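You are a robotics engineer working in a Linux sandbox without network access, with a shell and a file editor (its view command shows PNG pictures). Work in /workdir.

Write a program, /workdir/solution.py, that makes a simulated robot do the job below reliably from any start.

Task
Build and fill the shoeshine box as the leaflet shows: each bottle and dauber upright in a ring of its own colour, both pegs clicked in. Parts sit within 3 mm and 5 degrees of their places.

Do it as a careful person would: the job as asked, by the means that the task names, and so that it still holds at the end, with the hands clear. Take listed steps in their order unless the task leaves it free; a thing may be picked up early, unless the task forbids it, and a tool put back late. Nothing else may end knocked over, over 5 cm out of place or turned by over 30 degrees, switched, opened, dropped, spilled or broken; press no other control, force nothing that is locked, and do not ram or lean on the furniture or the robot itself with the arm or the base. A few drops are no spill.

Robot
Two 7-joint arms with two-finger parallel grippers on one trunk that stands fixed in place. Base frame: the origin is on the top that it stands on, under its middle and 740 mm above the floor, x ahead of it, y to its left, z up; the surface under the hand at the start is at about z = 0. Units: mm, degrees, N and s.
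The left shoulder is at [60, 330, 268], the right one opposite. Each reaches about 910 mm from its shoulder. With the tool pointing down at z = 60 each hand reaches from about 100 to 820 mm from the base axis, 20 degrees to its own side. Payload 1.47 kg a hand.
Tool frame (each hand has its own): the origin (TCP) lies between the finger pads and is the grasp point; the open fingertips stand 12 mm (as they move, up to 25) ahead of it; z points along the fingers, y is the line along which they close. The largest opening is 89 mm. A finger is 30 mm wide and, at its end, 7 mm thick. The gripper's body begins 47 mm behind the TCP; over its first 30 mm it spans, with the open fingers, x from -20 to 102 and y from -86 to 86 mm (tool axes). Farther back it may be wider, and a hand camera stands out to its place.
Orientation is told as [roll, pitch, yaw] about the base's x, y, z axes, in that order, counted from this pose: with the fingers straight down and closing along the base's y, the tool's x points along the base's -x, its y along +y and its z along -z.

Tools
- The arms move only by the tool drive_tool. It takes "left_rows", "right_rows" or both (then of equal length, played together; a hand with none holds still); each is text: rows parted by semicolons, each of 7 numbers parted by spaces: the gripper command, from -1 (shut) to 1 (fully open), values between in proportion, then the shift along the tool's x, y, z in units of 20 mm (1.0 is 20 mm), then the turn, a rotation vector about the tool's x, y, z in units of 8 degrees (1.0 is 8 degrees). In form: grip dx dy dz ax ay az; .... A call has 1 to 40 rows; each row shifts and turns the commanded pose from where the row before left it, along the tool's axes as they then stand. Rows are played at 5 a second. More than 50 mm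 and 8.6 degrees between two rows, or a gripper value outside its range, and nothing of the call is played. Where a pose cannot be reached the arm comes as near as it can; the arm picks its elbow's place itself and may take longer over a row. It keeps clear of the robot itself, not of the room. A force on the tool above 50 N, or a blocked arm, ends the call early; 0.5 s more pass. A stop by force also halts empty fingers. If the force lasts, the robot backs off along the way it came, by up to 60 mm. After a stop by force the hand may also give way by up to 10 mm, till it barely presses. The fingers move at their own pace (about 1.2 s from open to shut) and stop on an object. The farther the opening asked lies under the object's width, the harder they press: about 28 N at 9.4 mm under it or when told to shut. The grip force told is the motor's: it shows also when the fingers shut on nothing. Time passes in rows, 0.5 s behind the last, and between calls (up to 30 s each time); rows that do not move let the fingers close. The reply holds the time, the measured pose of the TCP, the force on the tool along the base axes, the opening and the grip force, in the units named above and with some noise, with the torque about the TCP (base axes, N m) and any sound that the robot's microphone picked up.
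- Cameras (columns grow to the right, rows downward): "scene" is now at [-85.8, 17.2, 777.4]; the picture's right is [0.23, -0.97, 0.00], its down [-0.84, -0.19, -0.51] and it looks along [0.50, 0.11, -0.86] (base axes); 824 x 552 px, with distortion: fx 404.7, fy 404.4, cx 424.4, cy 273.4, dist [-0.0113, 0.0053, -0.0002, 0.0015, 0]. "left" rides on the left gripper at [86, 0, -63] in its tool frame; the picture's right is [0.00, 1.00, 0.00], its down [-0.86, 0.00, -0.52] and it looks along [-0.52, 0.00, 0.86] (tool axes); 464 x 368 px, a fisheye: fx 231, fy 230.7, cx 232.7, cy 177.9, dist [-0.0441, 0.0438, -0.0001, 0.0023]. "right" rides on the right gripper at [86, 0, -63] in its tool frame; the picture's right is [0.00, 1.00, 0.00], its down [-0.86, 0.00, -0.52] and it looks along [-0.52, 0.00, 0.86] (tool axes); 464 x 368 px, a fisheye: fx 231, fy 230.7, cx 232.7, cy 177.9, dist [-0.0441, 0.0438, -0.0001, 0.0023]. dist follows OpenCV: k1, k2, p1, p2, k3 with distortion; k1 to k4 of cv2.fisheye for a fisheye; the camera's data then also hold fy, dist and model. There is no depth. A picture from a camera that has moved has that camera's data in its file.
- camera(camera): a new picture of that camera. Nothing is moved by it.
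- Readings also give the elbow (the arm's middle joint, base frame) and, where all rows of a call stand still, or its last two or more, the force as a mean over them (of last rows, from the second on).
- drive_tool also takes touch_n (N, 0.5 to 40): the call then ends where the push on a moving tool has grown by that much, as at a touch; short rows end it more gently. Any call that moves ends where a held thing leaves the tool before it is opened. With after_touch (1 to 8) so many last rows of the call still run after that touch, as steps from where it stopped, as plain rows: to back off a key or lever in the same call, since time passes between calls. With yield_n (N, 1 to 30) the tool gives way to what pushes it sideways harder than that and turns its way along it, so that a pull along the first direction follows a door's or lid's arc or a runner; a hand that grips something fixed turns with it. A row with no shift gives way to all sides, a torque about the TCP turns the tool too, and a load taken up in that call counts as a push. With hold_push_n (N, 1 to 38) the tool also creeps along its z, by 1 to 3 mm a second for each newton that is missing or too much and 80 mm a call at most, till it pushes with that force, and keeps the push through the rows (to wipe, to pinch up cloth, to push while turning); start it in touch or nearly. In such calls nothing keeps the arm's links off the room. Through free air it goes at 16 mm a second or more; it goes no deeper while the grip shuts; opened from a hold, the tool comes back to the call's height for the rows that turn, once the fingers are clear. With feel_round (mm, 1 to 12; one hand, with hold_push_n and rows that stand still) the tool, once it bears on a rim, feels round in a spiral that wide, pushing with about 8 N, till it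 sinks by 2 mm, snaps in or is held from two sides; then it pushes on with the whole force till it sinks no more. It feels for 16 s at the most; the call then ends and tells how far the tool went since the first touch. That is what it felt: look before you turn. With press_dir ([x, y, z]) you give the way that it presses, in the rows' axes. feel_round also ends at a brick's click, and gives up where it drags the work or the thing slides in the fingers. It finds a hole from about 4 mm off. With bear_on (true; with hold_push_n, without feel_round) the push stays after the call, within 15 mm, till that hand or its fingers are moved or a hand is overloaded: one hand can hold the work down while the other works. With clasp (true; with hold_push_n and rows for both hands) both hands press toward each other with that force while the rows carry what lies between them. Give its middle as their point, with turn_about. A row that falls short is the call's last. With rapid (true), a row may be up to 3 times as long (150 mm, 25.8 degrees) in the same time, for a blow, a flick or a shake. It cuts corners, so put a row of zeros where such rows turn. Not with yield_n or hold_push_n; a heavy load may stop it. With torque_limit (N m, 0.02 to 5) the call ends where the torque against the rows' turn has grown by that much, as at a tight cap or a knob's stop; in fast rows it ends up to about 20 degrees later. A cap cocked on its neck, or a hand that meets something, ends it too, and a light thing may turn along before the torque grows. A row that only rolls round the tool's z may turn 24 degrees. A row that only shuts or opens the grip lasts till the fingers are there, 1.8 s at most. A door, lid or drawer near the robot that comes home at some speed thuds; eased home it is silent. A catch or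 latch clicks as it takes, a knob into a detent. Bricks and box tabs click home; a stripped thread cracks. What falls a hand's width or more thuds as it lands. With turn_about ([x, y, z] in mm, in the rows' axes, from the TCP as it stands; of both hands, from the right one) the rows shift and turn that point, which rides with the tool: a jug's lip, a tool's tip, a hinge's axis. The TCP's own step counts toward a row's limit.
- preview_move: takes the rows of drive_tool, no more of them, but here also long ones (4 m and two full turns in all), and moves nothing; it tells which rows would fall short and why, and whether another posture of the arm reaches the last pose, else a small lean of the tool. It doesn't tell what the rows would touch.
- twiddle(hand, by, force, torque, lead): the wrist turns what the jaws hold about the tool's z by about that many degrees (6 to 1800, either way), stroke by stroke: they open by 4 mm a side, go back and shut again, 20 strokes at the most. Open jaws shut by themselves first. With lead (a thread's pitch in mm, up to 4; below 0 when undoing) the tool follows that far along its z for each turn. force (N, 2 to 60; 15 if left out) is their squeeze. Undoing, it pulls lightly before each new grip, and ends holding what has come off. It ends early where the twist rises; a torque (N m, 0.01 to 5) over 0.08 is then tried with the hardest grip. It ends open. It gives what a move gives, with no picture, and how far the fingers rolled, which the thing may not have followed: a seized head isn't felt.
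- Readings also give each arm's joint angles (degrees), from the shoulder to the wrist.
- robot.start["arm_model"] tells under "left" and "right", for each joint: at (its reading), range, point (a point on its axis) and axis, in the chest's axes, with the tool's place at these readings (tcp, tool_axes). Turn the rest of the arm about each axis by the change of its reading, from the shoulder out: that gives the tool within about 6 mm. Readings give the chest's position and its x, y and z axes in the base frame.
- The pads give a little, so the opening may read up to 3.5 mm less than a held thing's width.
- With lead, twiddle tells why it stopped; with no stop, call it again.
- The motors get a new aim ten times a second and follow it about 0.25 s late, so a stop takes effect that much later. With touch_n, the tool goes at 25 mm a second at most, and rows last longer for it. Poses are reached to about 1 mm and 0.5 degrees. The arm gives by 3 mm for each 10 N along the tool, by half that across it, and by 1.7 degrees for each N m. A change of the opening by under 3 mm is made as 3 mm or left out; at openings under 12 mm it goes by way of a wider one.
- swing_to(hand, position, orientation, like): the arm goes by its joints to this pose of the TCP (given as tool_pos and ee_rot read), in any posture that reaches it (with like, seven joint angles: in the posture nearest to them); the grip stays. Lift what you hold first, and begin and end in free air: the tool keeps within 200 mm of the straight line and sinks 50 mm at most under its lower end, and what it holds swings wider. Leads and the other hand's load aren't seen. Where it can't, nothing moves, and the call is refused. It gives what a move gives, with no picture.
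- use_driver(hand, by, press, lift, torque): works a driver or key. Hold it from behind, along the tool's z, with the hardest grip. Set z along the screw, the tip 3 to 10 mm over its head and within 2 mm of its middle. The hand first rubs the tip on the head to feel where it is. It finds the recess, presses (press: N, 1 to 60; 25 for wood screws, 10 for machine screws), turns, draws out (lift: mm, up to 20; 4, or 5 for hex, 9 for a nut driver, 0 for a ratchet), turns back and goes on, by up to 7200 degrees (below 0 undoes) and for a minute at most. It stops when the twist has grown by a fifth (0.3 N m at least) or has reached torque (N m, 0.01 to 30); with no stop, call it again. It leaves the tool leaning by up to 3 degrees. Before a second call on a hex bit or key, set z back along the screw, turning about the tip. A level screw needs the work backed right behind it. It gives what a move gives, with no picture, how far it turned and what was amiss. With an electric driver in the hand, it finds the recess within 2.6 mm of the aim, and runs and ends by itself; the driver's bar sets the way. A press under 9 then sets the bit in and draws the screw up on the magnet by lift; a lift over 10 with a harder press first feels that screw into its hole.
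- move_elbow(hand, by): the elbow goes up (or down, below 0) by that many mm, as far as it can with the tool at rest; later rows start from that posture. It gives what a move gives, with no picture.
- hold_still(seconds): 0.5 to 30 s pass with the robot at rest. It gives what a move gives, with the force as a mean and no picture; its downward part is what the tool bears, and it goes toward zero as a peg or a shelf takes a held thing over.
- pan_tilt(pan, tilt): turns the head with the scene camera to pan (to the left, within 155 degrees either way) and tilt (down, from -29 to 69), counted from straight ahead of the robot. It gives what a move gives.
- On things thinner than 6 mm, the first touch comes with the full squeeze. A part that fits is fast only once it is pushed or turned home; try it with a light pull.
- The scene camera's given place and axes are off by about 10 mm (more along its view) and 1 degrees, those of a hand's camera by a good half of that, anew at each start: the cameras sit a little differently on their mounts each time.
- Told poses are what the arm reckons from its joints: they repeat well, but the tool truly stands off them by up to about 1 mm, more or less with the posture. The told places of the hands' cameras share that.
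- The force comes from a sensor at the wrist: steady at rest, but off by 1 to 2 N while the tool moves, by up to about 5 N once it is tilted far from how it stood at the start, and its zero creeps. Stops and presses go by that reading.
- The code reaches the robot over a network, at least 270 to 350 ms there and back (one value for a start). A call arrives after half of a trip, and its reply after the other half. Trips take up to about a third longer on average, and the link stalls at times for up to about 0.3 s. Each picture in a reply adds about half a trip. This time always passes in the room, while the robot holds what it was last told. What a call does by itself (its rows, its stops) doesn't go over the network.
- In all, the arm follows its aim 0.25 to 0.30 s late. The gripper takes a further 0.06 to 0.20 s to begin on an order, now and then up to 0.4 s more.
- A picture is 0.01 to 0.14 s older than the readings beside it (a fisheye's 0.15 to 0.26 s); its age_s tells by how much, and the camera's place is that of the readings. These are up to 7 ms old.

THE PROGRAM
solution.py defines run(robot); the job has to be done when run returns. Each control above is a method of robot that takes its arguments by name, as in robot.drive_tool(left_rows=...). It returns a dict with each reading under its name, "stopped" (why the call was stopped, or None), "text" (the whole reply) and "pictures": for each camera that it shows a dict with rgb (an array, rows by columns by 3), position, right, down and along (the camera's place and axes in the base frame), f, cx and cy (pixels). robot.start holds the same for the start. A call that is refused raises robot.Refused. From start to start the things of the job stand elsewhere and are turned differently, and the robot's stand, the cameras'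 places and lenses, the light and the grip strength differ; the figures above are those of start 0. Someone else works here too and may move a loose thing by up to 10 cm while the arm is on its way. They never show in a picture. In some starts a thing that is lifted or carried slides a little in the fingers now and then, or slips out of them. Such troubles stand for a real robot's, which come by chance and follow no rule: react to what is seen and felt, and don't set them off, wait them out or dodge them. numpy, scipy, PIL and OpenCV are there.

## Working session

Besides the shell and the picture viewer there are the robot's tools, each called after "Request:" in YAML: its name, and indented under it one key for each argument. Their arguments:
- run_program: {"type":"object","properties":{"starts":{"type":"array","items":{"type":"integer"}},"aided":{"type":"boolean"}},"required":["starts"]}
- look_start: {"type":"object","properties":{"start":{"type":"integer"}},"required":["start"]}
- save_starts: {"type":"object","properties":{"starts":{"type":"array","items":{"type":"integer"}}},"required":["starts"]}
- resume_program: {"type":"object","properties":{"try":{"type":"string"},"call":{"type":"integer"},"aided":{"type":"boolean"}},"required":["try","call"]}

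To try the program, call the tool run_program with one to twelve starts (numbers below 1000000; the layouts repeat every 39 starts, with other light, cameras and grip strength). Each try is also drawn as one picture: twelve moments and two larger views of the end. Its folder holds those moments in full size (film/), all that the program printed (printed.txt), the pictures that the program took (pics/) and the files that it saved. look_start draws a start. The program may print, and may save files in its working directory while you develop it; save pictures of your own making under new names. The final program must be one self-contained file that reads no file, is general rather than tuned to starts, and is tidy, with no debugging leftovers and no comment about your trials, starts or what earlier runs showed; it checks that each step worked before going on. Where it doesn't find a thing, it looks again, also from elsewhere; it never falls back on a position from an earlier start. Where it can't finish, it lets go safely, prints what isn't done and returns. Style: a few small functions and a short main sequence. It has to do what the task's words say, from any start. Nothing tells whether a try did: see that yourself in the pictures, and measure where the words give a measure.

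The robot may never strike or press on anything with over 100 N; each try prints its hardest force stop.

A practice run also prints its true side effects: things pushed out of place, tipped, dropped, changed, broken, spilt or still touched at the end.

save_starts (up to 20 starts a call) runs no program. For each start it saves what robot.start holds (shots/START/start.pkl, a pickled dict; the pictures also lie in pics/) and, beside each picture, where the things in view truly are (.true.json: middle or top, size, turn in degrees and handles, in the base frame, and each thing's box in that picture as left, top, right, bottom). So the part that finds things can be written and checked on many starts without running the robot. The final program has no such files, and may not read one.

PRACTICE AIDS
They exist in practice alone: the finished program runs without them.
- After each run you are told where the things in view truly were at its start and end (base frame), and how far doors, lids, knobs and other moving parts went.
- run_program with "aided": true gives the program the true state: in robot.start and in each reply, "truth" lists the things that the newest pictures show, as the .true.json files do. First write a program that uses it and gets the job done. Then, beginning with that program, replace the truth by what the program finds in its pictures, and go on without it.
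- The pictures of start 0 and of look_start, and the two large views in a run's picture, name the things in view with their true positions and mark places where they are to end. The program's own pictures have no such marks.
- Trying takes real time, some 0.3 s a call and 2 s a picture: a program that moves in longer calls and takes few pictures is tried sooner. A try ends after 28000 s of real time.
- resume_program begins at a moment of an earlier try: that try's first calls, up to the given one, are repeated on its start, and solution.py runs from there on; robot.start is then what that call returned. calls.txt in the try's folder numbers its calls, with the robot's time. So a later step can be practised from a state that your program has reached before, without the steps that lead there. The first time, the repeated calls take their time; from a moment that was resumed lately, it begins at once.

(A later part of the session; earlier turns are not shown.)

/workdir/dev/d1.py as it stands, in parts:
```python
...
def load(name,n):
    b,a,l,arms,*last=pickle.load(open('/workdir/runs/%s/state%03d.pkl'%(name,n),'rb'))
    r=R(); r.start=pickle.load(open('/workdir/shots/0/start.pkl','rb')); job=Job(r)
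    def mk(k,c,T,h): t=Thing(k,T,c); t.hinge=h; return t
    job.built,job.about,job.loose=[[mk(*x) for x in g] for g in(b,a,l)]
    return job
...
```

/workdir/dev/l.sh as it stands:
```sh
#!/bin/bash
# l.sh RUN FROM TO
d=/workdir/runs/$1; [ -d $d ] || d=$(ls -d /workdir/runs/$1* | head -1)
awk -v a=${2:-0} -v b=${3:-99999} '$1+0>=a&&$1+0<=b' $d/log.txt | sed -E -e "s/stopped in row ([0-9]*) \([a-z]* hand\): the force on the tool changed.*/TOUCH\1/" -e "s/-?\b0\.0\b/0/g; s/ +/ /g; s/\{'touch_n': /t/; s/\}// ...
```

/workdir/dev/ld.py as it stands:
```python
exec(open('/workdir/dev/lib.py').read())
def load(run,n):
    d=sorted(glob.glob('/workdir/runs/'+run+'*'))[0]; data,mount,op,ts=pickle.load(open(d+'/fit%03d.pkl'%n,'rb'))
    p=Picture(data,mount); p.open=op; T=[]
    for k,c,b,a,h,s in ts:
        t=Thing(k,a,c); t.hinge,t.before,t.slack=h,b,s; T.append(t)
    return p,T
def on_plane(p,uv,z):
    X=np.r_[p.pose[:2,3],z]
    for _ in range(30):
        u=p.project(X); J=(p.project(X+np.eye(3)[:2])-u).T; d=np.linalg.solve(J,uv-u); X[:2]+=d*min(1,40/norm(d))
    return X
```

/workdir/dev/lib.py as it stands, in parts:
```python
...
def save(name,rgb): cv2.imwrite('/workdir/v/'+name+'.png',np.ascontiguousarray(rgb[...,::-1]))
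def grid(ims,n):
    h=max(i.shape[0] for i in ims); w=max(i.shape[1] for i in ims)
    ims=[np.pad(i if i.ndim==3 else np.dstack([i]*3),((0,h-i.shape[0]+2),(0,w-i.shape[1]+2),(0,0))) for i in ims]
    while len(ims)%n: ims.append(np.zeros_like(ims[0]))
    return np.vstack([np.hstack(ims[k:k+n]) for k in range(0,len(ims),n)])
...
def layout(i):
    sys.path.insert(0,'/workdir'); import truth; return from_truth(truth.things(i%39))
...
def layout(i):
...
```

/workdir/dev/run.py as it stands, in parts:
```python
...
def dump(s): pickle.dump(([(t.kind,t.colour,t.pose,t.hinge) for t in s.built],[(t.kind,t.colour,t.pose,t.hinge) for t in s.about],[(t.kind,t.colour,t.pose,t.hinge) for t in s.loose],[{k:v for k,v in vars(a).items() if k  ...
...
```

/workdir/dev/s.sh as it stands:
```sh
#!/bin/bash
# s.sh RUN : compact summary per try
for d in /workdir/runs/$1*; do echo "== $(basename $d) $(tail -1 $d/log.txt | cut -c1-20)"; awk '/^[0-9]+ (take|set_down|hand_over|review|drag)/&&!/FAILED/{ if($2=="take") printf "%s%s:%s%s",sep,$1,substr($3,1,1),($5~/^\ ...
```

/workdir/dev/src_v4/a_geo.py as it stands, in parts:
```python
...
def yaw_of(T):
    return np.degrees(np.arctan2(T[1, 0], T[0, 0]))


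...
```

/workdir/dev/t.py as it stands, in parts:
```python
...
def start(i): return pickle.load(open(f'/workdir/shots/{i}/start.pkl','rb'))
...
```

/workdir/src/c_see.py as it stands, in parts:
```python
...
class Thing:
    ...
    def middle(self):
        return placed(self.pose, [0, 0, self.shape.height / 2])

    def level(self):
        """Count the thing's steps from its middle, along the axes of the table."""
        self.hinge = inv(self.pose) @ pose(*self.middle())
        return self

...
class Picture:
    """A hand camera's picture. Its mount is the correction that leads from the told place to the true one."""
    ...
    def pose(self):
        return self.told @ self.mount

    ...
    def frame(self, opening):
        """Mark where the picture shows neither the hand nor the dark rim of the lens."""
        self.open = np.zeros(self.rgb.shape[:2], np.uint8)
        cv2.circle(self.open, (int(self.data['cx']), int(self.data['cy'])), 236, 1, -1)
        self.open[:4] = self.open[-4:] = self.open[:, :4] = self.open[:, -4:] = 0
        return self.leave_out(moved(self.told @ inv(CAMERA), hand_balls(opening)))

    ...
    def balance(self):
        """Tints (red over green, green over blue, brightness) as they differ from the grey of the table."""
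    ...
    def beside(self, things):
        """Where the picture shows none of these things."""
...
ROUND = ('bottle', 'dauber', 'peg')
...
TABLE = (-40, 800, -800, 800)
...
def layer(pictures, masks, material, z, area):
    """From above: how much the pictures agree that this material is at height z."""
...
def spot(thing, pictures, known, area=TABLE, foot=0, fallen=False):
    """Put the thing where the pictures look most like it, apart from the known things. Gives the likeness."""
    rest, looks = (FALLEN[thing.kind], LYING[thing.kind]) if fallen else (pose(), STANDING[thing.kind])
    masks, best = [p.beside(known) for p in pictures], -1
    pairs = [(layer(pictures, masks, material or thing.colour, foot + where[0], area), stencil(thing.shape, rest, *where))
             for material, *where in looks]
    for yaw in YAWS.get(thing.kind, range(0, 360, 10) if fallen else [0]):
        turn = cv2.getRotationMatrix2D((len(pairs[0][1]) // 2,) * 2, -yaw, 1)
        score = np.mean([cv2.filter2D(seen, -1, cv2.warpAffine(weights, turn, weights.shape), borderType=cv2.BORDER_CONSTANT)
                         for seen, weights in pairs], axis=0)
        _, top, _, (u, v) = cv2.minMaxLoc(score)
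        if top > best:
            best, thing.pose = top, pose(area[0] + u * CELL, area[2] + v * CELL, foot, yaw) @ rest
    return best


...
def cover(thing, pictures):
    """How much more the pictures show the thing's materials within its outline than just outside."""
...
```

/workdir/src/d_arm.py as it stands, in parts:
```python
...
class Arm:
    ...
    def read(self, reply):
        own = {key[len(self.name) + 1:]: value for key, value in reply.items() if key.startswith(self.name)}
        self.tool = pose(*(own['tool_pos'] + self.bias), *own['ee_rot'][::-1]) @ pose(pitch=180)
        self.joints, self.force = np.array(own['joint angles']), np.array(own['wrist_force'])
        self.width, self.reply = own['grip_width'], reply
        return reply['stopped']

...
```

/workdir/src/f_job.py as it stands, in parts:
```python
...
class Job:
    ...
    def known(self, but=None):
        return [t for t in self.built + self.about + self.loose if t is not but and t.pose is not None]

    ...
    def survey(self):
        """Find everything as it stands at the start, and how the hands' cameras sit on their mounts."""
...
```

```bash
cd /workdir && W=170 dev/l.sh 034_start104 158 190 | head -24;  W=170 dev/l.sh 034_start104 430 449; W=170 dev/l.sh 034_start104 537 562 | head -30
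```

```text
158 put FAILED it does not go in
159 set_down right board
 165 fit1 board [0 -5.4 0.1 -0.4 0 2.6] q0.05 err[7.4 -15.3 -9.9] tilt0/13
 165 fit1 board [0 1.3 -0.1 0.1 0.1 0.7] q0.26 err[11.3 -9.9 -9.7] tilt8/13
 165 fit1 board [-0.1 0.1 0 0 0 0.3] q0.12 err[12.0 -12.2 -9.8] tilt8/13
 165 fit1 board [0 0 -0.2 0 0.2 0.1] q0.09 err[9.7 -10.2 -9.3] tilt16/13
 165 fit1 board [0 -0.5 0 0 0 0.2] q0.14 err[12.3 -13.3 -9.6] tilt16/13
 165 fit1 board [0 0 0 0 0 0] q0.00 err[9.0 -9.4 -9.1] tilt24/13
 165 fit1 board [0 -0.9 0 -0.1 0 0.9] q0.20 err[12.7 -14.3 -9.3] tilt24/13
 165 fit1 board [0 -4.6 0 -0.4 0 2.7] q0.05 err[7.9 -14.7 -17.9] tilt0/13
 165 fit1 board [-0.1 -2.1 0 -0.2 0 0.1] q0.31 err[9.0 -12.3 -17.7] tilt8/13
 165 fit1 board [0 -0.8 0 -0.1 0 0.3] q0.21 err[11.3 -12.8 -17.8] tilt8/13
 165 fit1 board [-0.1 -0.1 0 0 0 -0.3] q0.07 err[9.7 -10.2 -17.5] tilt16/13
 165 fit1 board [0 -0.7 0 -0.1 0 0.6] q0.20 err[12.1 -13.4 -17.6] tilt16/13
 165 fit1 board [0 0 0 0 0 0] q0.00 err[9.0 -9.4 -17.1] tilt24/13
 165 fit1 board [0 -0.6 0 0 0 1.1] q0.21 err[12.9 -14.0 -17.3] tilt24/13
167 NEWPLACE side board [160.0, 13.0, 53.0] [0, 107.0] -45.0 tools [289.4 709.8 359.7] [167.5 3.4 77.4]
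 167 r t3 [169.3 3.5 65.2] F [0.1 -0.2 -0.9] M [0.02, -0.01, 0.01] w 8.0 TOUCH8
 167 lower 20.0
167 set_down FAILED something is in the way
168 set_down right board
 174 fit1 board [0 -4.7 0 -0.4 0 2.2] q0.07 err[7.3 -14.9 -9.0] tilt0/13
 174 fit1 board [0 1.3 0 0.1 -0.1 0.6] q0.28 err[10.9 -10.0 -8.9] tilt8/13
 174 fit1 board [0 -1.2 0 -0.1 0 0.2] q0.11 err[10.5 -13.2 -8.9] tilt8/13
 435 fit1 board [0 -3.9 0 -0.3 0 1.5] q0.08 err[7.3 -13.6 -8.9] tilt1/10
 435 fit1 board [0 1.2 -0.1 0.1 0.1 0.7] q0.52 err[10.1 -9.3 -8.5] tilt8/10
 435 fit1 board [0 0.1 0 0 0 0.4] q0.13 err[10.9 -11.4 -8.7] tilt8/10
 435 fit1 board [-0.1 -0.1 0 0 0 -0.1] q0.06 err[8.5 -9.5 -8.4] tilt16/10
 435 fit1 board [0 -0.4 0 0 0 0] q0.14 err[11.2 -12.5 -8.6] tilt16/10
 435 fit1 board [0 0 0 0 0 0] q0.00 err[7.9 -8.7 -8.0] tilt24/10
 435 fit1 board [0 -0.3 0 0 0 0.4] q0.24 err[11.9 -13.1 -8.2] tilt24/10
 435 fit1 board [0 -3.8 0 -0.3 0 1.8] q0.18 err[7.5 -13.4 -16.8] tilt1/10
 435 fit1 board [0 -0.7 0 -0.1 0 1.0] q0.19 err[8.9 -10.5 -16.6] tilt8/10
 435 fit1 board [0 -0.7 0 -0.1 0 0] q0.18 err[10.4 -11.9 -16.7] tilt8/10
 435 fit1 board [0 -0.9 -0.2 -0.1 0.4 0] q0.07 err[8.1 -9.9 -16.2] tilt16/10
 435 fit1 board [0 -0.2 0 0 0 0.1] q0.18 err[11.4 -12.3 -16.5] tilt16/10
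 435 fit1 board [0 0 0 0 0 0] q0.00 err[8.0 -8.6 -16.0] tilt24/10
 435 fit1 board [0 -0.4 0 0 0 0.7] q0.23 err[12.0 -13.1 -16.2] tilt24/10
 437 r t3 [168.2 2.6 58.3] F [0.1 -0.5 -0.2] M [-0.04, -0.03, -0.01] w 8.0 TOUCH11
 437 lower 13.2
437 set_down FAILED something is in the way
438 set_down right board
 444 fit1 board [0 -0.2 0 0 0 0.4] q0.10 err[10.6 -11.1 -9.1] tilt0/10
 444 fit1 board [0 1.2 -0.1 0.1 0 0.7] q0.56 err[10.8 -9.4 -8.9] tilt8/10
446 NEWPLACE side board [160.0, 10.0, 32.0] [2.0, 62.0] -44.0 tools [289.4 709.8 359.7] [165.7 4.2 75.3]
 446 r t3 [166.8 2.8 46.2] F [0.4 -0.3 -0.9] M [0.01, 0.03, -0.01] w 8.0 
 446 lower 1.6
 447 fingers 24 -> 23.9 
448 review
537 take left plate [487.1 499.3 32.0] twist73 lean-0 w16
 542 fit1 plate [1.1 -0.5 0.6 0 0 0] q1.00 err[0.6 -0.2 0.6] 0
 543 l t5 [488.2 498.7 33.0] F [0.2 0.8 2.1] M [-0.09, 0.11, 0] w 31.9 
 543 lower -0.2
 544 fingers 0 -> 15.6 
544 put left plate
 550 fit1 plate [0 0.5 0.1 0.1 0 0.1] q0.97 err[-0.4 -0.6 0.2] tilt12/12
 550 fit1 frame [15.5 -2.6 -0.5 0 0 1.0] q0.53 err[-13.6 7.2 0.6] -0.3
 552 fit1 plate [0 0 0 0 0 0] q0.97 err[-0.5 -0.6 0.5] tilt12/12
 552 fit2 frame [0.5 0 -0.8 0 0 0] q0.55 err[-14.0 7.4 -0.1] -0.3
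 553 l t5 [352.4 65.2 204.2] F [0 0.9 -0.6] M [-0.07, 0.07, -0.02] w 15.6 TOUCH5
553 insert False [-0.7 0 133.6 0.2 11.6 -0.1]
 559 fit1 plate [0 0.1 0.8 -1.4 -0.1 -0.1] q0.97 err[-0.8 0 0.1] tilt11/11
 559 fit1 frame [-0.1 0.2 -0.3 0 0 0] q0.51 err[-14.0 7.2 -0.5] -0.2
 561 fit1 plate [0 0 0 0 0 0] q0.97 err[-0.7 0.2 0.3] tilt12/12
 561 fit2 frame [0.2 -0.3 0.2 0 0 0] q0.52 err[-14.0 7.5 -0.3] -0.2
 562 l t5 [350.9 65.6 204.4] F [0.3 1.0 0.2] M [-0.02, 0.15, -0.04] w 16.0 TOUCH5
562 insert False [0.1 0.1 134.3 0.1 11.4 0]
```

```bash
cd /workdir && W=170 dev/l.sh 034_start101 345 432 | grep -v -E 'fingers' | awk '!/fit1 .* dauber/ || !(seen[$1]++ > 0)' | cut -c1-150 | head -90
```

```text
 345 fit1 blue dauber [-0.1 0.5 0.2 0.4 0 0] q0.35 err[0 1.8 0.7] tilt0/0
 345 fit2 plate [-0.1 0.2 0 0 0 0] q0.94 err[-0.3 1.6 -0.2] 0
 346 l t5 [199.6 -20.9 135.3] F [0 -0.2 -0.2] M [0.03, -0.02, -0.01] w 17.9 
 347 l t4 [200.2 -21.2 98.6] F [-0.4 -0.3 0.6] M [0, -0.08, 0.01] w 17.9 TOUCH14
 347 lower 3.9
 348 fit1 blue dauber [0.1 -0.4 1.0 -0.5 -0.3 0] q0.20 err[0.6 1.3 0.2] tilt1/0
 348 fit1 plate [-0.5 0.1 -0.1 0 0 0] q0.77 err[-0.3 2.1 -0.3] 0
348 insert True [0.5 0.8 2.0 0 -0.1 0]
350 take left red dauber [208.6 269.6 82.6] twist-98 lean-30 w17
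 356 fit1 red dauber [0 0.5 0 0 0 0] q0.51 err[-0.4 0.9 0] tilt0/0
 357 l t5 [208.5 270.2 82.2] F [-0.4 0 -0.2] M [0.01, -0.07, -0.01] w 32.8 
 357 lower -0.8
358 put left red dauber
 365 fit1 red dauber [-0.1 -0.3 -2.6 -1.0 0.3 0] q0.47 err[0.9 -0.1 2.2] tilt1/0
 365 fit1 plate [1.1 0.2 0.3 0 0 0.1] q1.00 err[0.2 1.1 0] 0.1
 367 fit1 red dauber [0 -0.2 -0.3 -0.4 -0.1 0] q0.53 err[-0.3 -0.2 2.2] tilt1/1
 367 fit2 plate [0.9 -0.6 -0.1 0 0 0.1] q0.96 err[-0.3 0 -0.2] 0.2
 368 l t5 [174.1 23.9 129.9] F [-0.1 -0.3 -0.4] M [0.02, 0.01, 0.01] w 17.6 
 369 l t4 [174.4 25.0 95.2] F [-0.5 -0.4 0.5] M [0.06, 0.01, 0.03] w 17.6 TOUCH14
 369 lower 5.7
 370 l t5 [174.0 24.8 95.0] F [-0.3 -0.5 0.2] M [0.06, 0.03, 0.03] w 17.6 TOUCH5
 371 l t5 [173.9 26.1 95.0] F [-0.6 -0.7 0.2] M [0.07, -0.01, 0.04] w 17.6 TOUCH5
 372 l t5 [173.1 25.4 95.2] F [-0.2 -0.3 0.3] M [0.06, -0.02, 0.02] w 17.6 TOUCH5
 373 l t5 [173.1 23.8 95.3] F [0.3 -0.4 0.7] M [0.07, -0.03, 0.04] w 17.6 TOUCH5
 374 l t5 [174.1 23.3 95.2] F [-0.3 -0.3 0.4] M [0.08, 0, 0.04] w 17.6 TOUCH5
 375 l t5 [174.9 24.5 95.3] F [-0.2 -0.2 0.7] M [0.05, 0.05, 0.03] w 17.6 TOUCH5
 376 l t5 [174.7 26.2 95.3] F [-0.2 -0.1 0.5] M [0.02, 0.01, 0.01] w 17.6 TOUCH5
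 377 l t5 [173.7 26.4 95.1] F [-0.8 -0.3 0.5] M [0.02, -0.02, 0.02] w 17.6 TOUCH5
 378 l t5 [172.3 26.1 95.1] F [0.3 -0.4 0.6] M [0.05, -0.05, 0.03] w 17.6 TOUCH5
 379 l t5 [172.2 25.0 95.2] F [2.6 0.1 0.8] M [0.07, -0.09, 0.02] w 17.6 TOUCH5
 380 l t5 [172.3 23.2 95.1] F [0.1 0 0.2] M [0.05, -0.01, 0.02] w 17.6 TOUCH5
 381 l t5 [173.4 22.4 95.1] F [-0.6 2.3 1.4] M [0.2, 0, 0.09] w 17.6 TOUCH5
 382 l t5 [175.5 23.1 97.6] F [-0.5 0.8 -0.7] M [0.05, 0.01, 0.01] w 17.6 TOUCH4
 383 l t5 [176.8 23.9 94.9] F [-0.7 -0.3 0.1] M [0.05, 0.02, 0.03] w 17.6 TOUCH6
 384 l t5 [176.5 27.3 94.9] F [-0.4 -0.9 0.4] M [0.02, 0.01, 0.01] w 17.6 TOUCH5
384 insert None [0.2 -3.9 3.5 -0.2 0.1 0.2]
 392 fit1 red dauber [0.1 0.2 -1.0 -0.4 -0.4 0] q0.62 err[0.7 -0.1 3.6] tilt1/1
 392 fit1 plate [-1.9 1.2 -0.1 0 0 0] q0.98 err[-0.5 1.1 -0.2] 0.2
 394 fit1 red dauber [-0.1 -0.2 0.4 -0.2 -0.5 0] q0.53 err[0.5 0.6 2.9] tilt1/2
 394 fit2 plate [0.8 -0.1 -0.1 0 0 0] q0.96 err[-0.4 0.4 -0.3] 0.2
 395 l t5 [174.6 24.7 128.9] F [-0.2 -0.6 -0.5] M [0.07, -0.01, 0.04] w 17.6 
 396 l t4 [175.2 24.9 95.0] F [0 -0.1 0.4] M [0.05, -0.01, 0.02] w 17.6 TOUCH14
 396 lower 5.9
 397 l t5 [175.0 25.7 94.8] F [-0.4 -0.1 0.5] M [0.05, 0.01, 0.02] w 17.6 TOUCH5
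 398 l t5 [174.4 26.1 94.9] F [-0.6 -0.5 0.6] M [0.06, 0.01, 0.04] w 17.6 TOUCH5
 399 l t5 [173.2 25.8 94.9] F [-0.6 -0.2 0.6] M [0.07, -0.03, 0.03] w 17.6 TOUCH5
 400 l t5 [173.9 24.9 94.7] F [-0.3 -0.4 0.2] M [0.05, -0.01, 0.02] w 17.6 TOUCH5
 401 l t5 [175.2 23.2 95.1] F [-0.2 -0.5 0.2] M [0.04, 0.04, 0.04] w 17.6 TOUCH5
 402 l t5 [175.8 25.1 95.1] F [-0.6 -0.4 0.3] M [0.04, -0.01, 0.02] w 17.6 TOUCH5
 403 l t5 [175.3 26.4 95.2] F [-0.6 -0.2 0.2] M [0.02, -0.05, 0.01] w 17.6 TOUCH5
 404 l t5 [174.2 26.8 95.0] F [-0.2 -2.4 0] M [-0.06, -0.03, 0] w 17.6 TOUCH5
 405 l t5 [173.1 26.7 94.9] F [0.6 -3.4 -0.4] M [-0.08, -0.04, 0] w 17.6 TOUCH5
 406 l t5 [172.6 25.7 94.8] F [0.6 -1.1 0.6] M [-0.03, -0.09, -0.01] w 17.6 TOUCH5
 407 l t5 [173.0 23.6 94.9] F [0.2 -0.2 0] M [0.02, -0.05, 0.01] w 17.6 TOUCH5
 408 l t5 [174.6 22.8 95.0] F [-0.7 -0.1 0.3] M [0.09, 0.02, 0.04] w 17.6 TOUCH5
 409 l t5 [176.9 23.1 94.9] F [-0.4 -0.5 -0.1] M [0.05, -0.01, 0.02] w 17.6 TOUCH5
 410 l t5 [176.3 25.8 94.7] F [-0.6 -1.1 0.1] M [0.06, -0.01, 0.04] w 17.6 TOUCH5
 411 l t5 [176.6 27.1 94.6] F [-0.3 -1.2 0.4] M [-0.01, -0.03, 0.01] w 17.6 TOUCH5
411 insert None [-0.3 -2.6 3.5 0 0.3 -0.1]
 419 fit1 red dauber [1.5 2.2 5.4 -1.6 3.7 0.2] q0.26 err[3.3 -1.7 -2.5] tilt4/2
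 419 fit1 plate [6.7 13.4 -0.1 0 0 0.7] q0.22 err[13.0 -4.6 -177.4] tilt0/18
420 NEWPLACE cream dauber [205.0, 99.0, 25.0] [8.0, 42.0] 33.0 tools [175.9 25.4 289.7] [288.7 -709.8 360.1]
 420 l { [186.5 20.8 168.0] F [0.2 -0.4 -2.0] M [0, 0.05, 0.03] w 17.6 stopped in row 4 (left hand): the force on the tool passed its limit at 50 N (t
420 insert False [0.8 1.0 77.6 -0.7 0.3 0.2]
421 put FAILED it does not go in
422 set_down left red dauber
 427 fit1 red dauber [0.5 1.7 2.4 -1.0 0 0.2] q0.36 err[1.0 -1.4 -8.1] tilt1/7
428 NEWPLACE hole plate [482.0, 114.0, 58.0] [7.0, 109.0] -98.0 tools [425.7 97.2 289.6] [288.7 -709.8 360.1]
429 NEWPLACE cream dauber [441.0, 89.0, 45.0] [1.0, 88.0] 0 tools [427.3 98.2 102.5] [288.7 -709.8 360.1]
429 NEWPLACE hole plate [482.0, 113.0, 29.0] [0, 59.0] -98.0 tools [427.3 98.2 102.5] [288.7 -709.8 360.1]
 429 l t3 [426.3 97.6 72.5] F [0 -0.4 -0.7] M [0.06, 0.09, 0.02] w 17.6 
 429 lower 0.6
431 review
```

```bash
cd /workdir && for s in 110 87 97 79 91 94; do dev/s.sh 034_start$s | cut -c1-130 | grep -v 'search12'; grep -B3 'not where it was' runs/034_start$s/log.txt | grep -E 'fit1|NEWPL' | cut -c1-130; done
```

```text
== 034_start110 END 682 real 1663 {'
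37:rboa 68:rboa 102:lpla 125:lbla-b 152:rblu-b 174:rbro-b 198:lred-b 221:lbla-d 247:rblu-d 268:rred-d
   272 take FAILED out of reach
 272:rred-d
   276 take FAILED out of reach
 276:rred-d
   280 take FAILED out of reach
 280:rred-d 306:lbro-d 333:rbar 356:rpeg 384:rpeg
   389 take FAILED it is not where it was
 390:REVIEW
   443 search3 peg q1.84 [509.0 -683.9 28.0]  err[-1.0 2.1 2.0] tilt6/5 2s
 443:rpeg
   450 take FAILED it is not where it was
 451:REVIEW
   504 search3 peg q1.85 [509.0 -684.1 27.7]  err[-1.0 1.9 1.7] tilt7/5 2s
 504:rpeg
   511 take FAILED it is not where it was
 512:REVIEW
   565 search3 peg q1.83 [509.3 -684.2 27.4]  err[-0.7 1.8 1.4] tilt6/5 2s
 565:rpeg
   572 take FAILED it is not where it was
 573:REVIEW
   626 search3 peg q1.88 [509.1 -684.2 27.9]  err[-0.9 1.8 1.9] tilt6/5 2s
 626:rpeg 657:rres
   389 fit1 peg [-0.0 0.0 0.0 -0.0 -0.0 0.0] q0.00 err[3.0 4.5 -5.5] tilt0/5
   450 fit1 peg [-0.5 -0.4 0.0 -0.0 -0.0 -0.0] q0.44 err[-1.5 1.7 2.0] tilt6/5
   511 fit1 peg [-1.0 -0.2 0.0 0.0 -0.0 -0.0] q0.12 err[-2.1 1.7 1.7] tilt7/5
   572 fit1 peg [-0.0 0.0 0.0 -0.0 -0.0 -0.0] q0.00 err[-0.7 1.8 1.4] tilt6/5
== 034_start87 END 677 real 1723 {'
36:rboa 66:rboa 101:lpla 124:lbla-b 145:lbro-b 166:lred-b 191:rblu-b 217:lred-d
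   224 take FAILED it is not where it was
 225:REVIEW
   280 search3 red dauber q0.92 [134.2 169.2 43.1]  err[0.2 0.2 0.1] tilt0/0 3s
 280:lred-d 303:lbla-d
      314 l {'hand': 'left', 'position': [372.43067933020234, 50.284819754685856, 305.34410294817474], 'orientation': [-0.09999145
   314 put FAILED stopped (left hand): the held thing left the tool; the commanded pose is now the measured one
 314:REVIEW
   369 search3 black dauber q0.99 [179.7 79.0 12.0]  err[0.7 -0.0 0.0] tilt90/90 3s
 369:lblu-d
      381 l {'hand': 'left', 'position': [329.3141327891871, 8.906608325160505, 305.08156805184325], 'orientation': [-0.4000054553
   381 put FAILED stopped (left hand): the held thing left the tool; the commanded pose is now the measured one
 381:REVIEW
   436 search3 black dauber q0.95 [179.5 79.3 12.1]  err[0.5 0.3 0.1] tilt90/90 3s
   455 search3 blue dauber q0.99 [294.9 50.6 12.8]  err[0.9 -0.4 0.8] tilt90/90 3s
 455:lbro-d 480:rblu-d 506:lbla-d 515:SET_DOWN
   520 set_down FAILED out of reach
 520:SET_DOWN
   524 set_down FAILED out of reach
 524:SET_DOWN
   526 swing_to REFUSED it found no way there; nothing moved
   526 set_down FAILED out of reach
 526:SET_DOWN 535:lbla-d 562:rbar 586:rpeg 615:rpeg 645:rres
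   224 fit1 red dauber [0.9 -1.6 -0.0 0.0 0.0 0.0] q0.43 err[1.1 -1.1 -0.0] tilt0/0
== 034_start97 END 470 real 1205 {'
38:rboa 67:rboa 97:rpla 120:rred-b 141:rblu-b 166:lbla-b 188:lbro-b 215:rbla-d 236:rred-d 258:rbro-d
   264 take FAILED it is not where it was
 265:REVIEW
   321 search3 brown dauber q1.14 [62.0 -63.5 46.2]  err[1.0 -0.5 3.2] tilt1/0 3s
 321:rbro-d 344:rblu-d 365:rbar 387:rpeg 417:rpeg 447:rres
   264 fit1 brown dauber [1.6 -1.4 0.1 -0.0 0.0 0.0] q0.34 err[1.2 -1.7 0.1] tilt0/0
== 034_start79 END 497 real 1352 {'
36:rboa 68:rboa 107:lpla! 147:lbro-b 170:lbla-b 191:lred-b 213:lblu-b 235:lbro-d 257:lblu-d 279:lred-d 301:lbla-d 326:rbar 349:rpe
      419 r {} [541.6 -342.3 210.9] F [0.0 0.6 0.2] M [-0.07, 0.01, 0.0] w 35.3  stopped in row 5 (right hand): the held thing lef
   419 put FAILED stopped in row 5 (right hand): the held thing left the tool; the commanded pose is now the measured one
 420:REVIEW
   472 search3 rest q2.20 [519.8 -338.9 15.0]  err[-1.2 -0.9 1.0] 0.0 4s
 472:rres
== 034_start91 END 482 real 1264 {'
36:rboa 70:rboa 105:lpla 129:lbro-b 150:lred-b 171:lbla-b 192:lblu-b 214:lred-d 236:lbro-d 258:lblu-d 279:lbla-d 305:rbar 327:rpeg
   404 take FAILED the fingers missed it
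 405:REVIEW
   455 search3 rest q2.25 [370.1 -247.0 14.6]  err[1.1 -1.0 0.6] -0.5 3s
 455:rres
== 034_start94 END 511 real 1365 {'
36:rboa 71:rboa 110:lpla 132:lred-b 153:lbla-b 174:lbro-b 193:lblu-b 214:lbro-d 236:lred-d 263:rblu-d 290:lbla-d 317:rbar
   326 take FAILED the fingers missed it
 327:REVIEW
   377 search3 bar q2.33 [385.1 -383.7 19.7]  err[0.1 0.3 0.7] -0.4 4s
 377:rbar! 416:rpeg 449:rpeg 485:rres
```

```bash
cd /workdir && cat > dev/v1.py <<'E'
exec(open('/workdir/dev/lib.py').read())
import json
from multiprocessing import Pool
class R: pass
def pics(d,job):
    P=[]
    for f in sorted(glob.glob(d+'/pics/*.json'))[3:15]:
        p=json.load(open(f)); p['rgb']=cv2.imread(f[:-4]+'png')[...,::-1].copy(); arm=job.arms['right' in f]
        P.append(Picture(p,arm.mount).frame(89).balance())
    return P
def one(d):
    global fit
    r=R(); r.start=pickle.load(open('/workdir/shots/0/start.pkl','rb')); job=Job(r); P=pics(d,job); job.look_around=lambda:P
    Q={}; ft=fit
    def fit(s,*a,**k):
        r=ft(s,*a,**k)
        for t,q in zip(s,r): Q.setdefault(t,[]).append(q)
        return r
    t0=time.time(); job.survey(); fit=ft; L=layout(int(d.split('start')[1])); out=[]
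    for t in job.built+job.loose+job.about[:2]:
        e=min([norm((o.middle()-t.middle())[:2]) for o in L if o.kind==t.kind and o.colour==t.colour] or [-1])
        out.append('%s%02.0f/%02.0f%s%s'%(t.kind[:2],100*max(Q[t]),100*cover(t,P),'x%d'%len(Q[t]) if len(Q[t])>1+(t.kind in('frame','plate','rest')) else '','!%.0f'%e if e>4 else ''))
    return d[-12:]+' '+' '.join(out)+' %.0fs'%(time.time()-t0)
if __name__=='__main__':
    ds=[f for a in sys.argv[1:] for f in sorted(glob.glob('/workdir/runs/'+a))]
    for r in Pool(2).imap(one,ds): print(r)
E
python3 dev/v1.py '033*' '034*'
```

```text
/033_start39 fr78/71 pl99/47 re94/65 ba96/72 bo79/36 bo70/26 bo82/34 bo87/36 bo95/37 bo91/43 da90/31 da100/32 da95/26 da90/24 pe76/24 pe84/15 le100/53 bl89/69 16s
/033_start41 fr76/71 pl99/50 re96/66 ba97/72 bo74/27 bo79/40 bo86/29 bo94/29 bo95/40 bo89/37 da96/29 da96/19 da94/21 da95/25 pe96/18 pe72/18 le96/56 bl87/68 17s
/033_start50 fr69/68 pl98/46 re91/62 ba83/73 bo61/21 bo68/36 bo88/33 bo86/35 bo94/35 bo88/30 da93/30 da97/28 da82/22 da94/28 pe28/19 pe44/19 le93/57 bl80/70 17s
/033_start54 fr75/71 pl99/50 re96/65 ba97/61 bo64/36 bo69/31 bo90/39 bo92/25 bo90/42 bo90/44 da89/36 da92/33 da95/23 da92/25 pe20/26 pe24/18!4 le98/59 bl92/69 16s
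/033_start59 fr79/67 pl100/48 re97/60 ba98/72 bo74/25 bo80/37 bo90/35 bo93/40 bo94/41 bo82/37 da89/27 da97/26 da97/29 da93/20 pe97/23 pe36/21 le98/50 bl99/66 16s
/033_start60 fr79/72 pl100/47 re99/60 ba99/67 bo80/27 bo76/21 bo85/28 bo93/39 bo97/29 bo90/31 da98/19 da96/21 da90/24 da90/07 pe72/24 pe56/19 le96/55 bl96/66 16s
/033_start61 fr71/72 pl100/50 re97/52 ba94/62 bo70/38 bo62/32 bo87/35 bo79/32 bo82/35 bo85/42 da93/34 da97/28 da94/19 da87/28 pe20/29 pe16/24 le67/39 bl93/73 16s
/033_start66 fr78/76 pl99/48 re98/63 ba91/68 bo71/24 bo80/32 bo91/39 bo98/43 bo89/38 bo96/48 da97/27 da99/30 da92/24 da97/23 pe40/21 pe64/19 le100/57 bl89/65 16s
/033_start71 fr84/76 pl100/48 re98/67 ba96/64 bo75/31 bo75/31 bo88/38 bo86/32 bo91/32 bo86/40 da84/19 da99/32 da98/29 da95/31 pe96/21 pe20/21!4 le97/57 bl100/69 16s
/033_start73 fr79/77 pl100/49 re98/66 ba93/66 bo65/26 bo73/26 bo94/34 bo89/37 bo95/40 bo94/43 da100/32 da97/28 da98/28 da94/30 pe56/20 pe16/17 le97/57 bl93/71 16s
034_start101 fr74/72 pl95/50 re97/64 ba92/73 bo67/24 bo72/37 bo93/39 bo97/15 bo89/17 bo95/47 da88/32 da88/33 da83/14 da94/27 pe80/19 pe40/19 le99/60 bl91/72 14s
034_start104 fr83/73 pl100/47 re98/66 ba97/73 bo81/27 bo30/05!1089 bo97/37 bo83/32 bo96/41 bo100/37 da97/29 da99/29 da100/23 da100/20 pe36/19 pe44/20 le99/54 bl99/66 15s
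034_start110 fr83/68 pl100/48 re98/67 ba96/65 bo66/32 bo74/27 bo90/36 bo86/32 bo96/35 bo83/39 da89/19 da99/30 da99/27 da99/28 pe80/22 pe16/23!6 le98/55 bl97/68 14s
/034_start79 fr79/70 pl100/47 re98/61 ba90/71 bo72/27 bo78/39 bo90/37 bo88/35 bo93/43 bo92/36 da97/27 da94/21 da99/22 da96/21 pe76/22 pe32/21 le92/55 bl87/69 16s
/034_start82 fr79/69 pl100/46 re97/66 ba98/63 bo71/25 bo76/25 bo86/36 bo88/34 bo93/30 bo95/36 da97/26 da96/27 da95/27 da97/27 pe88/20 pe40/18 le91/55 bl83/68 14s
/034_start84 fr73/72 pl99/47 re87/61 ba96/72 bo60/26 bo73/39 bo87/31 bo89/43 bo91/45 bo91/46 da81/23 da98/25 da96/29 da94/24 pe40/22 pe20/16 le94/58 bl85/74 13s
/034_start87 fr69/72 pl99/49 re100/63 ba93/65 bo67/27 bo78/33 bo92/34 bo94/30 bo95/43 bo90/45 da92/27 da93/23 da92/19 da98/25 pe64/23 pe80/23 le100/56 bl88/71 15s
/034_start91 fr78/70 pl98/46 re95/66 ba98/73 bo70/20 bo77/37 bo91/36 bo94/32 bo90/38 bo92/32 da96/32 da95/27 da99/26 da100/29 pe48/21 pe76/22 le99/55 bl93/68 15s
/034_start94 fr81/75 pl99/46!4 re97/69 ba86/74 bo73/38 bo74/29 bo84/30 bo81/41 bo87/33 bo91/31 da69/27 da76/22 da78/30 da84/29 pe76/21 pe52/22 le89/59 bl95/69 15s
/034_start97 fr77/74 pl98/48 re91/57 ba81/71 bo49/31 bo55/39 bo84/33 bo88/36 bo86/38 bo88/44 da93/31 da90/21 da80/22 da92/31 pe36/20 pe20/17 le93/57 bl88/68 15s
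```

```bash
cd /workdir && cat > dev/v2.py <<'E'
exec(open('/workdir/dev/v1.py').read().split("def one")[0])
def one(d):
    global find
    r=R(); r.start=pickle.load(open('/workdir/shots/0/start.pkl','rb')); job=Job(r); P=pics(d,job); job.look_around=lambda:P
    L=layout(int(d.split('start')[1])); out=[]; fd=find
    def find(t,P,known):
        rows=[]; known=list(known)
        for k in range(4):
            s=spot(t,P,known,foot=6*(t.kind=='board')); q=fit({t.level():(10,10,0,0,0,0 if t.kind in ROUND else 5)},P,known,(5,3,2))[0]
            e=min([norm((o.middle()-t.middle())[:2]) for o in L if o.kind==t.kind and o.colour==t.colour] or [0 if k==0 else 99])
            rows.append((e<8,s,q,cover(t,P),t.pose)); known.append(Thing(t.kind,t.pose))
            if e>=8 and any(r[0] for r in rows): break
        tr=[r for r in rows if r[0]]; t.pose=(tr or rows)[0][4]
        out.append((d[-8:],str(t),[r[:4] for r in rows]))
    job.survey(); find=fd
    return out
if __name__=='__main__':
    ds=[f for a in sys.argv[1:] for f in sorted(glob.glob('/workdir/runs/'+a))]
    O=sum(Pool(2).map(one,ds),[]); pickle.dump(O,open('/workdir/dev/v2.pkl','wb'))
    for k in sorted({o[1] for o in O}):
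        T=np.array([r[1:] for o in O if o[1]==k for r in o[2] if r[0]]); F=np.array([r[1:] for o in O if o[1]==k for r in o[2] if not r[0]])
        mg=min(max([r[1] for r in o[2] if r[0]]+[0])-max([r[1] for r in o[2] if not r[0]]+[0]) for o in O if o[1]==k)
        print('%-13s true min %s | false max %s | margin %.2f | s+q+2c true>%.2f false<%.2f'%(k,T.min(0),F.max(0),mg,(T@[1,1,2]).min(),(F@[1,1,2]).max()))
E
sed -i 's/borderType=cv2.BORDER_CONSTANT/borderType=cv2.BORDER_REPLICATE/' src/c_see.py; python3 dev/v2.py '033*' '034*'
```

```text
bar           true min [0.58 0.81 0.61] | false max [0.33 0.44 0.28] | margin 0.28 | s+q+2c true>2.76 false<1.26
black bottle  true min [0.33 0.82 0.28] | false max [0.3  0.47 0.13] | margin 0.07 | s+q+2c true>1.80 false<0.75
black dauber  true min [0.46 0.69 0.19] | false max [0.29 1.   0.22] | margin 0.21 | s+q+2c true>1.72 false<1.63
block         true min [0.63 0.8  0.65] | false max [0.31 0.42 0.3 ] | margin 0.36 | s+q+2c true>2.83 false<1.15
blue bottle   true min [0.48 0.82 0.3 ] | false max [0.28 0.43 0.11] | margin 0.25 | s+q+2c true>2.05 false<0.90
blue dauber   true min [0.46 0.84 0.07] | false max [0.16 0.43 0.06] | margin 0.35 | s+q+2c true>1.50 false<0.65
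board         true min [0.26 0.49 0.2 ] | false max [0.34 0.69 0.32] | margin 0.02 | s+q+2c true>1.43 false<1.61
brown bottle  true min [0.42 0.79 0.15] | false max [0.27 0.46 0.15] | margin 0.20 | s+q+2c true>1.70 false<0.92
brown dauber  true min [0.52 0.76 0.19] | false max [0.3  1.   0.19] | margin 0.23 | s+q+2c true>1.80 false<1.63
peg           true min [0.4  0.16 0.15] | false max [0.12 0.68 0.04] | margin 0.37 | s+q+2c true>0.91 false<0.77
red bottle    true min [0.42 0.82 0.17] | false max [0.27 0.55 0.11] | margin 0.20 | s+q+2c true>1.71 false<0.84
red dauber    true min [0.54 0.78 0.14] | false max [0.29 1.   0.15] | margin 0.27 | s+q+2c true>1.70 false<1.57
```

```bash
cd /workdir && python3 - <<'E'
import pickle,numpy as np
O=pickle.load(open('dev/v2.pkl','rb'))
for k in('board','black bottle'):
    L=[(max([r[1] for r in o[2] if r[0]]+[0])-max([r[1] for r in o[2] if not r[0]]+[0]),o) for o in O if o[1]==k]
    for m,o in sorted(L,key=lambda x:x[0])[:7]: print(k,o[0],' | '.join('%d %.2f %.2f %.2f'%r for r in o[2]))
    for m,o in sorted(L,key=lambda x:-max([r[1]+r[2]+2*r[3] for r in x[1][2] if not r[0]]))[:4]: print(' ',k,o[0],' | '.join('%d %.2f %.2f %.2f'%r for r in o[2]))
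E
```

```text
board _start73 1 0.36 0.73 0.26 | 0 0.34 0.67 0.22
board _start97 1 0.34 0.55 0.39 | 0 0.30 0.50 0.32
board _start71 1 0.36 0.75 0.31 | 0 0.31 0.55 0.22
board _start97 1 0.35 0.49 0.31 | 1 0.34 0.55 0.39 | 0 0.30 0.50 0.32
board _start71 1 0.38 0.75 0.31 | 1 0.36 0.75 0.31 | 0 0.31 0.55 0.22
board start110 1 0.39 0.74 0.27 | 0 0.29 0.57 0.22
board _start73 1 0.43 0.65 0.26 | 1 0.36 0.73 0.26 | 0 0.34 0.67 0.22Traceback (most recent call last):
  File "<stdin>", line 6, in <module>
  File "<stdin>", line 6, in <lambda>
ValueError: max() iterable argument is empty
```

```bash
cd /workdir && cat > dev/v3.py <<'E'
exec(open('/workdir/dev/v1.py').read().split("def one")[0])
ims=[]
for d in ['033_start73','034_start97','034_start104']:
    d='/workdir/runs/'+d
    r=R(); r.start=pickle.load(open('/workdir/shots/0/start.pkl','rb')); job=Job(r); P=pics(d,job); job.look_around=lambda:P
    job.survey(); known=[t for t in job.known() if t.kind in('frame','plate','rest','bar','leaflet')]
    masks=[p.beside(known) for p in P]; ims.append((255*layer(P,masks,'oak',55,TABLE)).clip(0,255).astype(np.uint8)[:,:260])
    for k in range(4):
        t=Thing('board',None); s=spot(t,P,known,foot=6); print(d[-8:],'%.2f'%s,t.pose[:3,3].round(),round(yaw_of(t.pose))); known.append(t)
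    print([(str(t),t.pose[:2,3].round()) for t in job.known() if t.kind in('bar','block','rest')])
save('a',grid(ims,3))
E
python3 dev/v3.py
```

```text
_start73 0.43 [ 242. -435.    6.] 90
_start73 0.36 [ 290. -435.    6.] 90
_start73 0.33 [ 280. -412.    6.] 90
_start73 0.32 [ 255. -425.    6.] 86
[('block', array([ 461., -560.])), ('rest', array([ 442., -209.])), ('bar', array([ 336., -406.]))]
_start97 0.35 [ 245. -535.    6.] 90
_start97 0.34 [ 290. -535.    6.] 92
_start97 0.24 [ 260. -512.    6.] 86
_start97 0.28 [ 265. -570.    6.] 84
[('block', array([ 462., -661.])), ('rest', array([ 452., -529.])), ('bar', array([ 356., -603.]))]
start104 0.39 [ 242. -288.    6.] 90
start104 0.35 [ 290. -288.    6.] 90
start104 0.33 [ 280. -280.    6.] 90
start104 0.26 [ 252. -288.    6.] 90
[('block', array([ 460., -411.])), ('rest', array([ 609., -345.])), ('bar', array([ 363., -324.]))]
```

View /workdir/v/a.png

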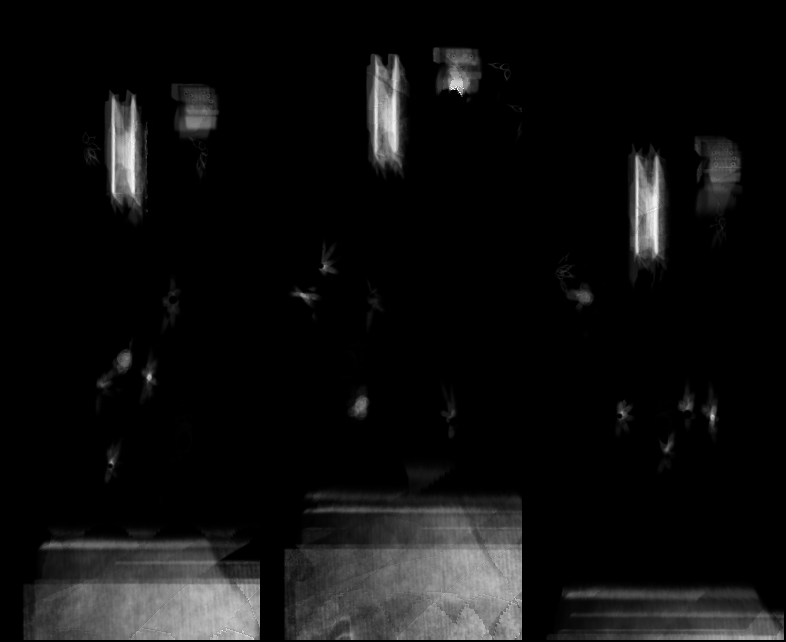

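```bash
cd /workdir && W=150 dev/l.sh 034_start79 114 146 | grep -v -E 'fingers'; echo; W=150 dev/l.sh 034_start94 385 415 | grep -v -E 'fingers'; grep -h -E '^[0-9]+ insert' runs/03[34]*/log.txt | wc -l; for k in board plate bottle dauber bar peg rest; do echo -n "$k: "; cat runs/03[34]*/log.txt | awk -v k=$k '/^[0-9]+ put (left|right)/{c=$NF} /^[0-9]+ insert True/&&c==k{gsub(/[][]/,""); printf "%s\n",$6}' | sort -n | awk '{a[NR]=$1} END{print NR,a[1],a[int(NR*.1)+1],a[int(NR/2)],a[int(NR*.9)],a[NR]}'; done
```

```text
 114 l t5 [429.7 279.3 33.0] F [0.1 0 -0.1] M [0.01, 0.02, -0.01] w 31.6 
 114 lower -0.4
115 put left plate
 121 fit1 plate [-0.6 0.3 0.1 -0.2 0 0.1] q0.95 err[-1.0 -1.3 1.5] tilt12/12
 121 fit1 frame [5.5 1.1 0.5 0 0 0.1] q0.69 err[-0.1 -1.0 0.1] 0
 123 fit1 plate [0 0 0 0 0 0] q0.96 err[-0.1 -0.7 1.2] tilt12/12
 123 fit2 frame [0.1 0 0.5 0 0 0] q0.72 err[-0.2 -1.0 0.6] 0
 124 l t5 [244.1 -85.3 101.6] F [-0.2 0.1 -1.3] M [0.01, -0.03, -0.01] w 16.1 
 125 l {'hold_push_n': 4 [243.2 -89.8 84.8] F [0 0.5 -0.6] M [-0.02, -0.03, -0.11] w 16.1 
 127 l t4 [243.5 -87.2 74.2] F [-0.1 2.8 0.7] M [0.1, 0, -0.02] w 16.1 TOUCH6
 127 lower 5.2
 128 l {'hold_push_n': 4 [244.4 -87.2 74.2] F [0.8 3.9 2.7] M [0.07, 0.03, -0.05] w 16.1 
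 129 l {'hold_push_n': 5 [244.4 -87.3 74.2] F [1.4 3.6 2.4] M [0.04, -0.06, 0.02] w 16.1 
 130 l {'hold_push_n': 8 [244.4 -87.3 74.1] F [-1.1 6.3 7.5] M [0.09, 0.04, -0.02] w 16.1 
130 insert None [-1.3 -1.0 3.0 -0.3 0 0.1]
 138 fit1 plate [0 0 2.8 -0.1 -0.1 0.1] q0.95 err[-0.5 -0.8 0.6] tilt12/12
 138 fit1 frame [0.2 -1.6 -0.1 0 0 0.1] q0.70 err[-0.5 -1.0 0.5] -0.1
 140 fit1 plate [0 0 0 0 0 0] q0.96 err[-1.0 -1.5 0.7] tilt12/12
 140 fit2 frame [0 -0.1 -0.1 0 0 0] q0.72 err[-0.5 -0.8 0.4] -0.1
 141 l t5 [243.7 -86.0 104.8] F [0 -0.1 -1.4] M [0.04, 0.01, -0.01] w 16.1 
 142 l {'hold_push_n': 4 [243.1 -89.5 81.9] F [-0.2 3.7 0.3] M [0.01, -0.01, 0.04] w 16.1 
 144 l t4 [243.1 -87.0 74.2] F [-0.2 0.5 -0.4] M [0.04, -0.06, 0] w 16.1 TOUCH4
 144 lower 2.5
 145 fit1 plate [0 0 -0.1 -0.2 -0.2 0] q0.93 err[-0.7 -1.5 0.8] -0.1
 145 fit1 frame [-0.7 -0.8 -0.5 0 0 0.3] q0.81 err[0.2 -0.5 0] 0
145 insert True [0.8 1.0 1.4 0 0 -0.1]

385 put right bar
 391 fit1 bar [-0.1 1.1 1.4 -0.6 -0.2 0.4] q0.81 err[0 2.5 -0.8] -0.5
 391 fit1 frame [1.7 0 -0.1 0 0 -0.3] q0.85 err[0.2 2.6 0.9] -0.4
 393 fit1 bar [-0.2 -0.1 0.3 -0.2 0 0] q0.80 err[-0.1 2.6 -1.1] -0.5
 393 fit2 frame [0.1 -0.3 -0.1 0 0 0.2] q0.84 err[0.4 2.6 0.8] -0.2
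 394 r t5 [229.4 77.9 195.0] F [0.2 0 -1.2] M [-0.01, 0.04, 0.01] w 13.9 
 395 r {'hold_push_n': 4 [228.0 77.3 181.7] F [3.6 -3.3 3.1] M [0.19, -0.04, 0.1] w 13.9 
 397 r t4 [230.1 77.1 180.0] F [0.5 0.1 -1.4] M [-0.06, 0.03, -0.02] w 13.9 TOUCH2
 397 lower 4.3
 398 fit1 bar [0.2 -0.1 -0.8 0.1 1.3 0] q0.79 err[0.6 3.1 0.2] 0
 398 fit1 frame [1.1 2.9 0.5 0 0 -0.1] q0.80 err[0.2 3.1 1.2] -0.1
398 insert False [-0.5 -0.7 3.4 -0.3 1.5 0.1]
 406 fit1 bar [-0.1 0 0.4 0 -0.2 0] q0.82 err[0 2.9 -0.9] -0.2
 406 fit1 frame [-0.4 0.6 -0.1 0 0 -0.3] q0.78 err[-0.5 2.7 1.2] -0.4
 408 fit1 bar [-0.2 0 0.1 -0.1 0 -0.1] q0.84 err[-0.3 3.0 -0.9] -0.1
 408 fit2 frame [0.4 -0.6 -0.3 0 0 0.3] q0.77 err[0.1 3.0 0.9] -0.1
 409 r t5 [230.4 78.8 195.5] F [0.3 0 -1.0] M [-0.01, 0.05, 0.01] w 13.9 
 410 r {'hold_push_n': 4 [227.9 79.4 184.7] F [4.4 -1.3 0.5] M [-0.09, -0.04, 0.14] w 13.9 
 412 r t4 [230.7 78.6 182.8] F [0.2 -0.2 -1.2] M [0.02, 0.03, 0] w 13.9 TOUCH3
 412 lower 8.0
 413 r {'hold_push_n': 4 [230.6 77.7 176.3] F [0.4 -0.9 0.8] M [-0.3, 0.01, 0.04] w 13.9 
 414 fit1 bar [0 -0.1 -0.3 0 0.5 0] q0.79 err[0.1 3.0 -0.1] -0.2
 414 fit1 frame [-1.0 1.7 0.4 0 0 -0.1] q0.84 err[0.2 3.1 1.2] -0.1
414 insert True [0.2 -0.1 -0.8 -0.2 0 -0.1]
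288
board: 39 -0.9 -0.3 4.3 12.1 14.3
plate: 19 0.1 0.2 1.1 2.3 3.5
bottle: 75 -0.5 0.1 0.4 1.0 2.7
dauber: 71 0.0 0.5 0.9 1.7 2.6
bar: 17 -1.0 -0.8 -0.5 0.8 1.5
peg: 34 0.5 9.1 10.0 10.7 11.4
rest: 17 -0.2 0.1 0.5 0.8 1.0
```

```bash
cd /workdir && for k in board plate bottle dauber bar peg rest; do for w in first second third; do echo -n "$k $w: "; cat $(ls runs/03[34]*/log.txt | grep -v -E '101|104') | awk -v k=$k -v w=$w '/^[0-9]+ put (left|right)/{c=$NF;n=0} /^[0-9]+ (take|set_down|review)/{c=""} /^[0-9]+ insert/{n=0} c==k&&/fit[12] (frame|plate|bar)/&&$3!=k{n++; if((w=="first"&&n==1)||(w=="second"&&n==2)||(w=="third"&&n==3)){match($0,/q[0-9.]+/); print substr($0,RSTART+1,RLENGTH-1)}}' | sort -n | awk '{a[NR]=$1} END{printf "%s  %s %s %s med %s | ",NR,a[1],a[2],a[3],a[int(NR/2)]}'; done; echo; done; echo take; for k in board plate bottle dauber bar peg rest; do echo -n "$k: "; cat runs/03[34]*/log.txt | awk -v k=$k '/^[0-9]+ take (left|right)/{c=1} c&&/fit1/{c=0; if($3==k||$4==k){match($0,/q[0-9.]+/); print substr($0,RSTART+1,RLENGTH-1)}}' | sort -n | head -9 | tr '\n' ' '; echo; done; cat dev/g.py
```

```text
board first: 35  0.48 0.49 0.53 med 0.74 | board second: 35  0.46 0.50 0.52 med 0.71 | board third: 35  0.24 0.29 0.33 med 0.62 | 
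plate first: 18  0.54 0.55 0.57 med 0.70 | plate second: 18  0.51 0.56 0.57 med 0.71 | plate third: 17  0.41 0.43 0.56 med 0.63 | 
bottle first: 67  0.96 0.96 0.98 med 1.00 | bottle second: 67  0.89 0.91 0.92 med 0.98 | bottle third: 67  0.86 0.90 0.91 med 0.96 | 
dauber first: 68  0.85 0.86 0.86 med 0.98 | dauber second: 68  0.85 0.89 0.90 med 0.97 | dauber third: 64  0.73 0.78 0.79 med 0.93 | 
bar first: 17  0.64 0.75 0.76 med 0.85 | bar second: 17  0.70 0.70 0.76 med 0.81 | bar third: 17  0.40 0.45 0.47 med 0.69 | 
peg first: 32  0.69 0.74 0.77 med 0.89 | peg second: 32  0.72 0.75 0.76 med 0.87 | peg third: 32  0.63 0.64 0.68 med 0.83 | 
rest first: 16  0.00 0.00 0.00 med 0.86 | rest second: 16  0.73 0.74 0.75 med 0.83 | rest third: 16  0.04 0.20 0.20 med 0.68 | 
take
board: 0.48 0.72 0.76 0.77 0.77 0.77 0.77 0.77 0.81 
plate: 0.99 0.99 0.99 0.99 0.99 0.99 0.99 0.99 0.99 
bottle: 0.27 0.54 0.59 0.60 0.60 0.60 0.61 0.62 0.63 
dauber: 0.34 0.43 0.51 0.56 0.59 0.60 0.61 0.61 0.63 
bar: 0.91 0.92 0.92 0.93 0.93 0.93 0.94 0.94 0.95 
peg: 0.00 0.00 0.00 0.12 0.44 0.72 0.72 0.85 0.88 
rest: 0.59 0.62 0.69 0.77 0.78 0.78 0.79 0.79 0.82 
exec(open('/workdir/dev/ld.py').read())
ims=[]
for n in sys.argv[2:]:
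    p,T=load(sys.argv[1],int(n)); im=overlay(p,[t for t in T if t.slack],T).copy(); cv2.putText(im,n,(10,30),0,1,(255,255,0),2); ims.append(im if len(sys.argv)<5 else cv2.resize(im,None,fx=.66,fy=.66,interpolation=cv2.INTER_AREA))
save('a',grid(ims,min(len(ims),2 if len(ims)<5 else 3)))
```

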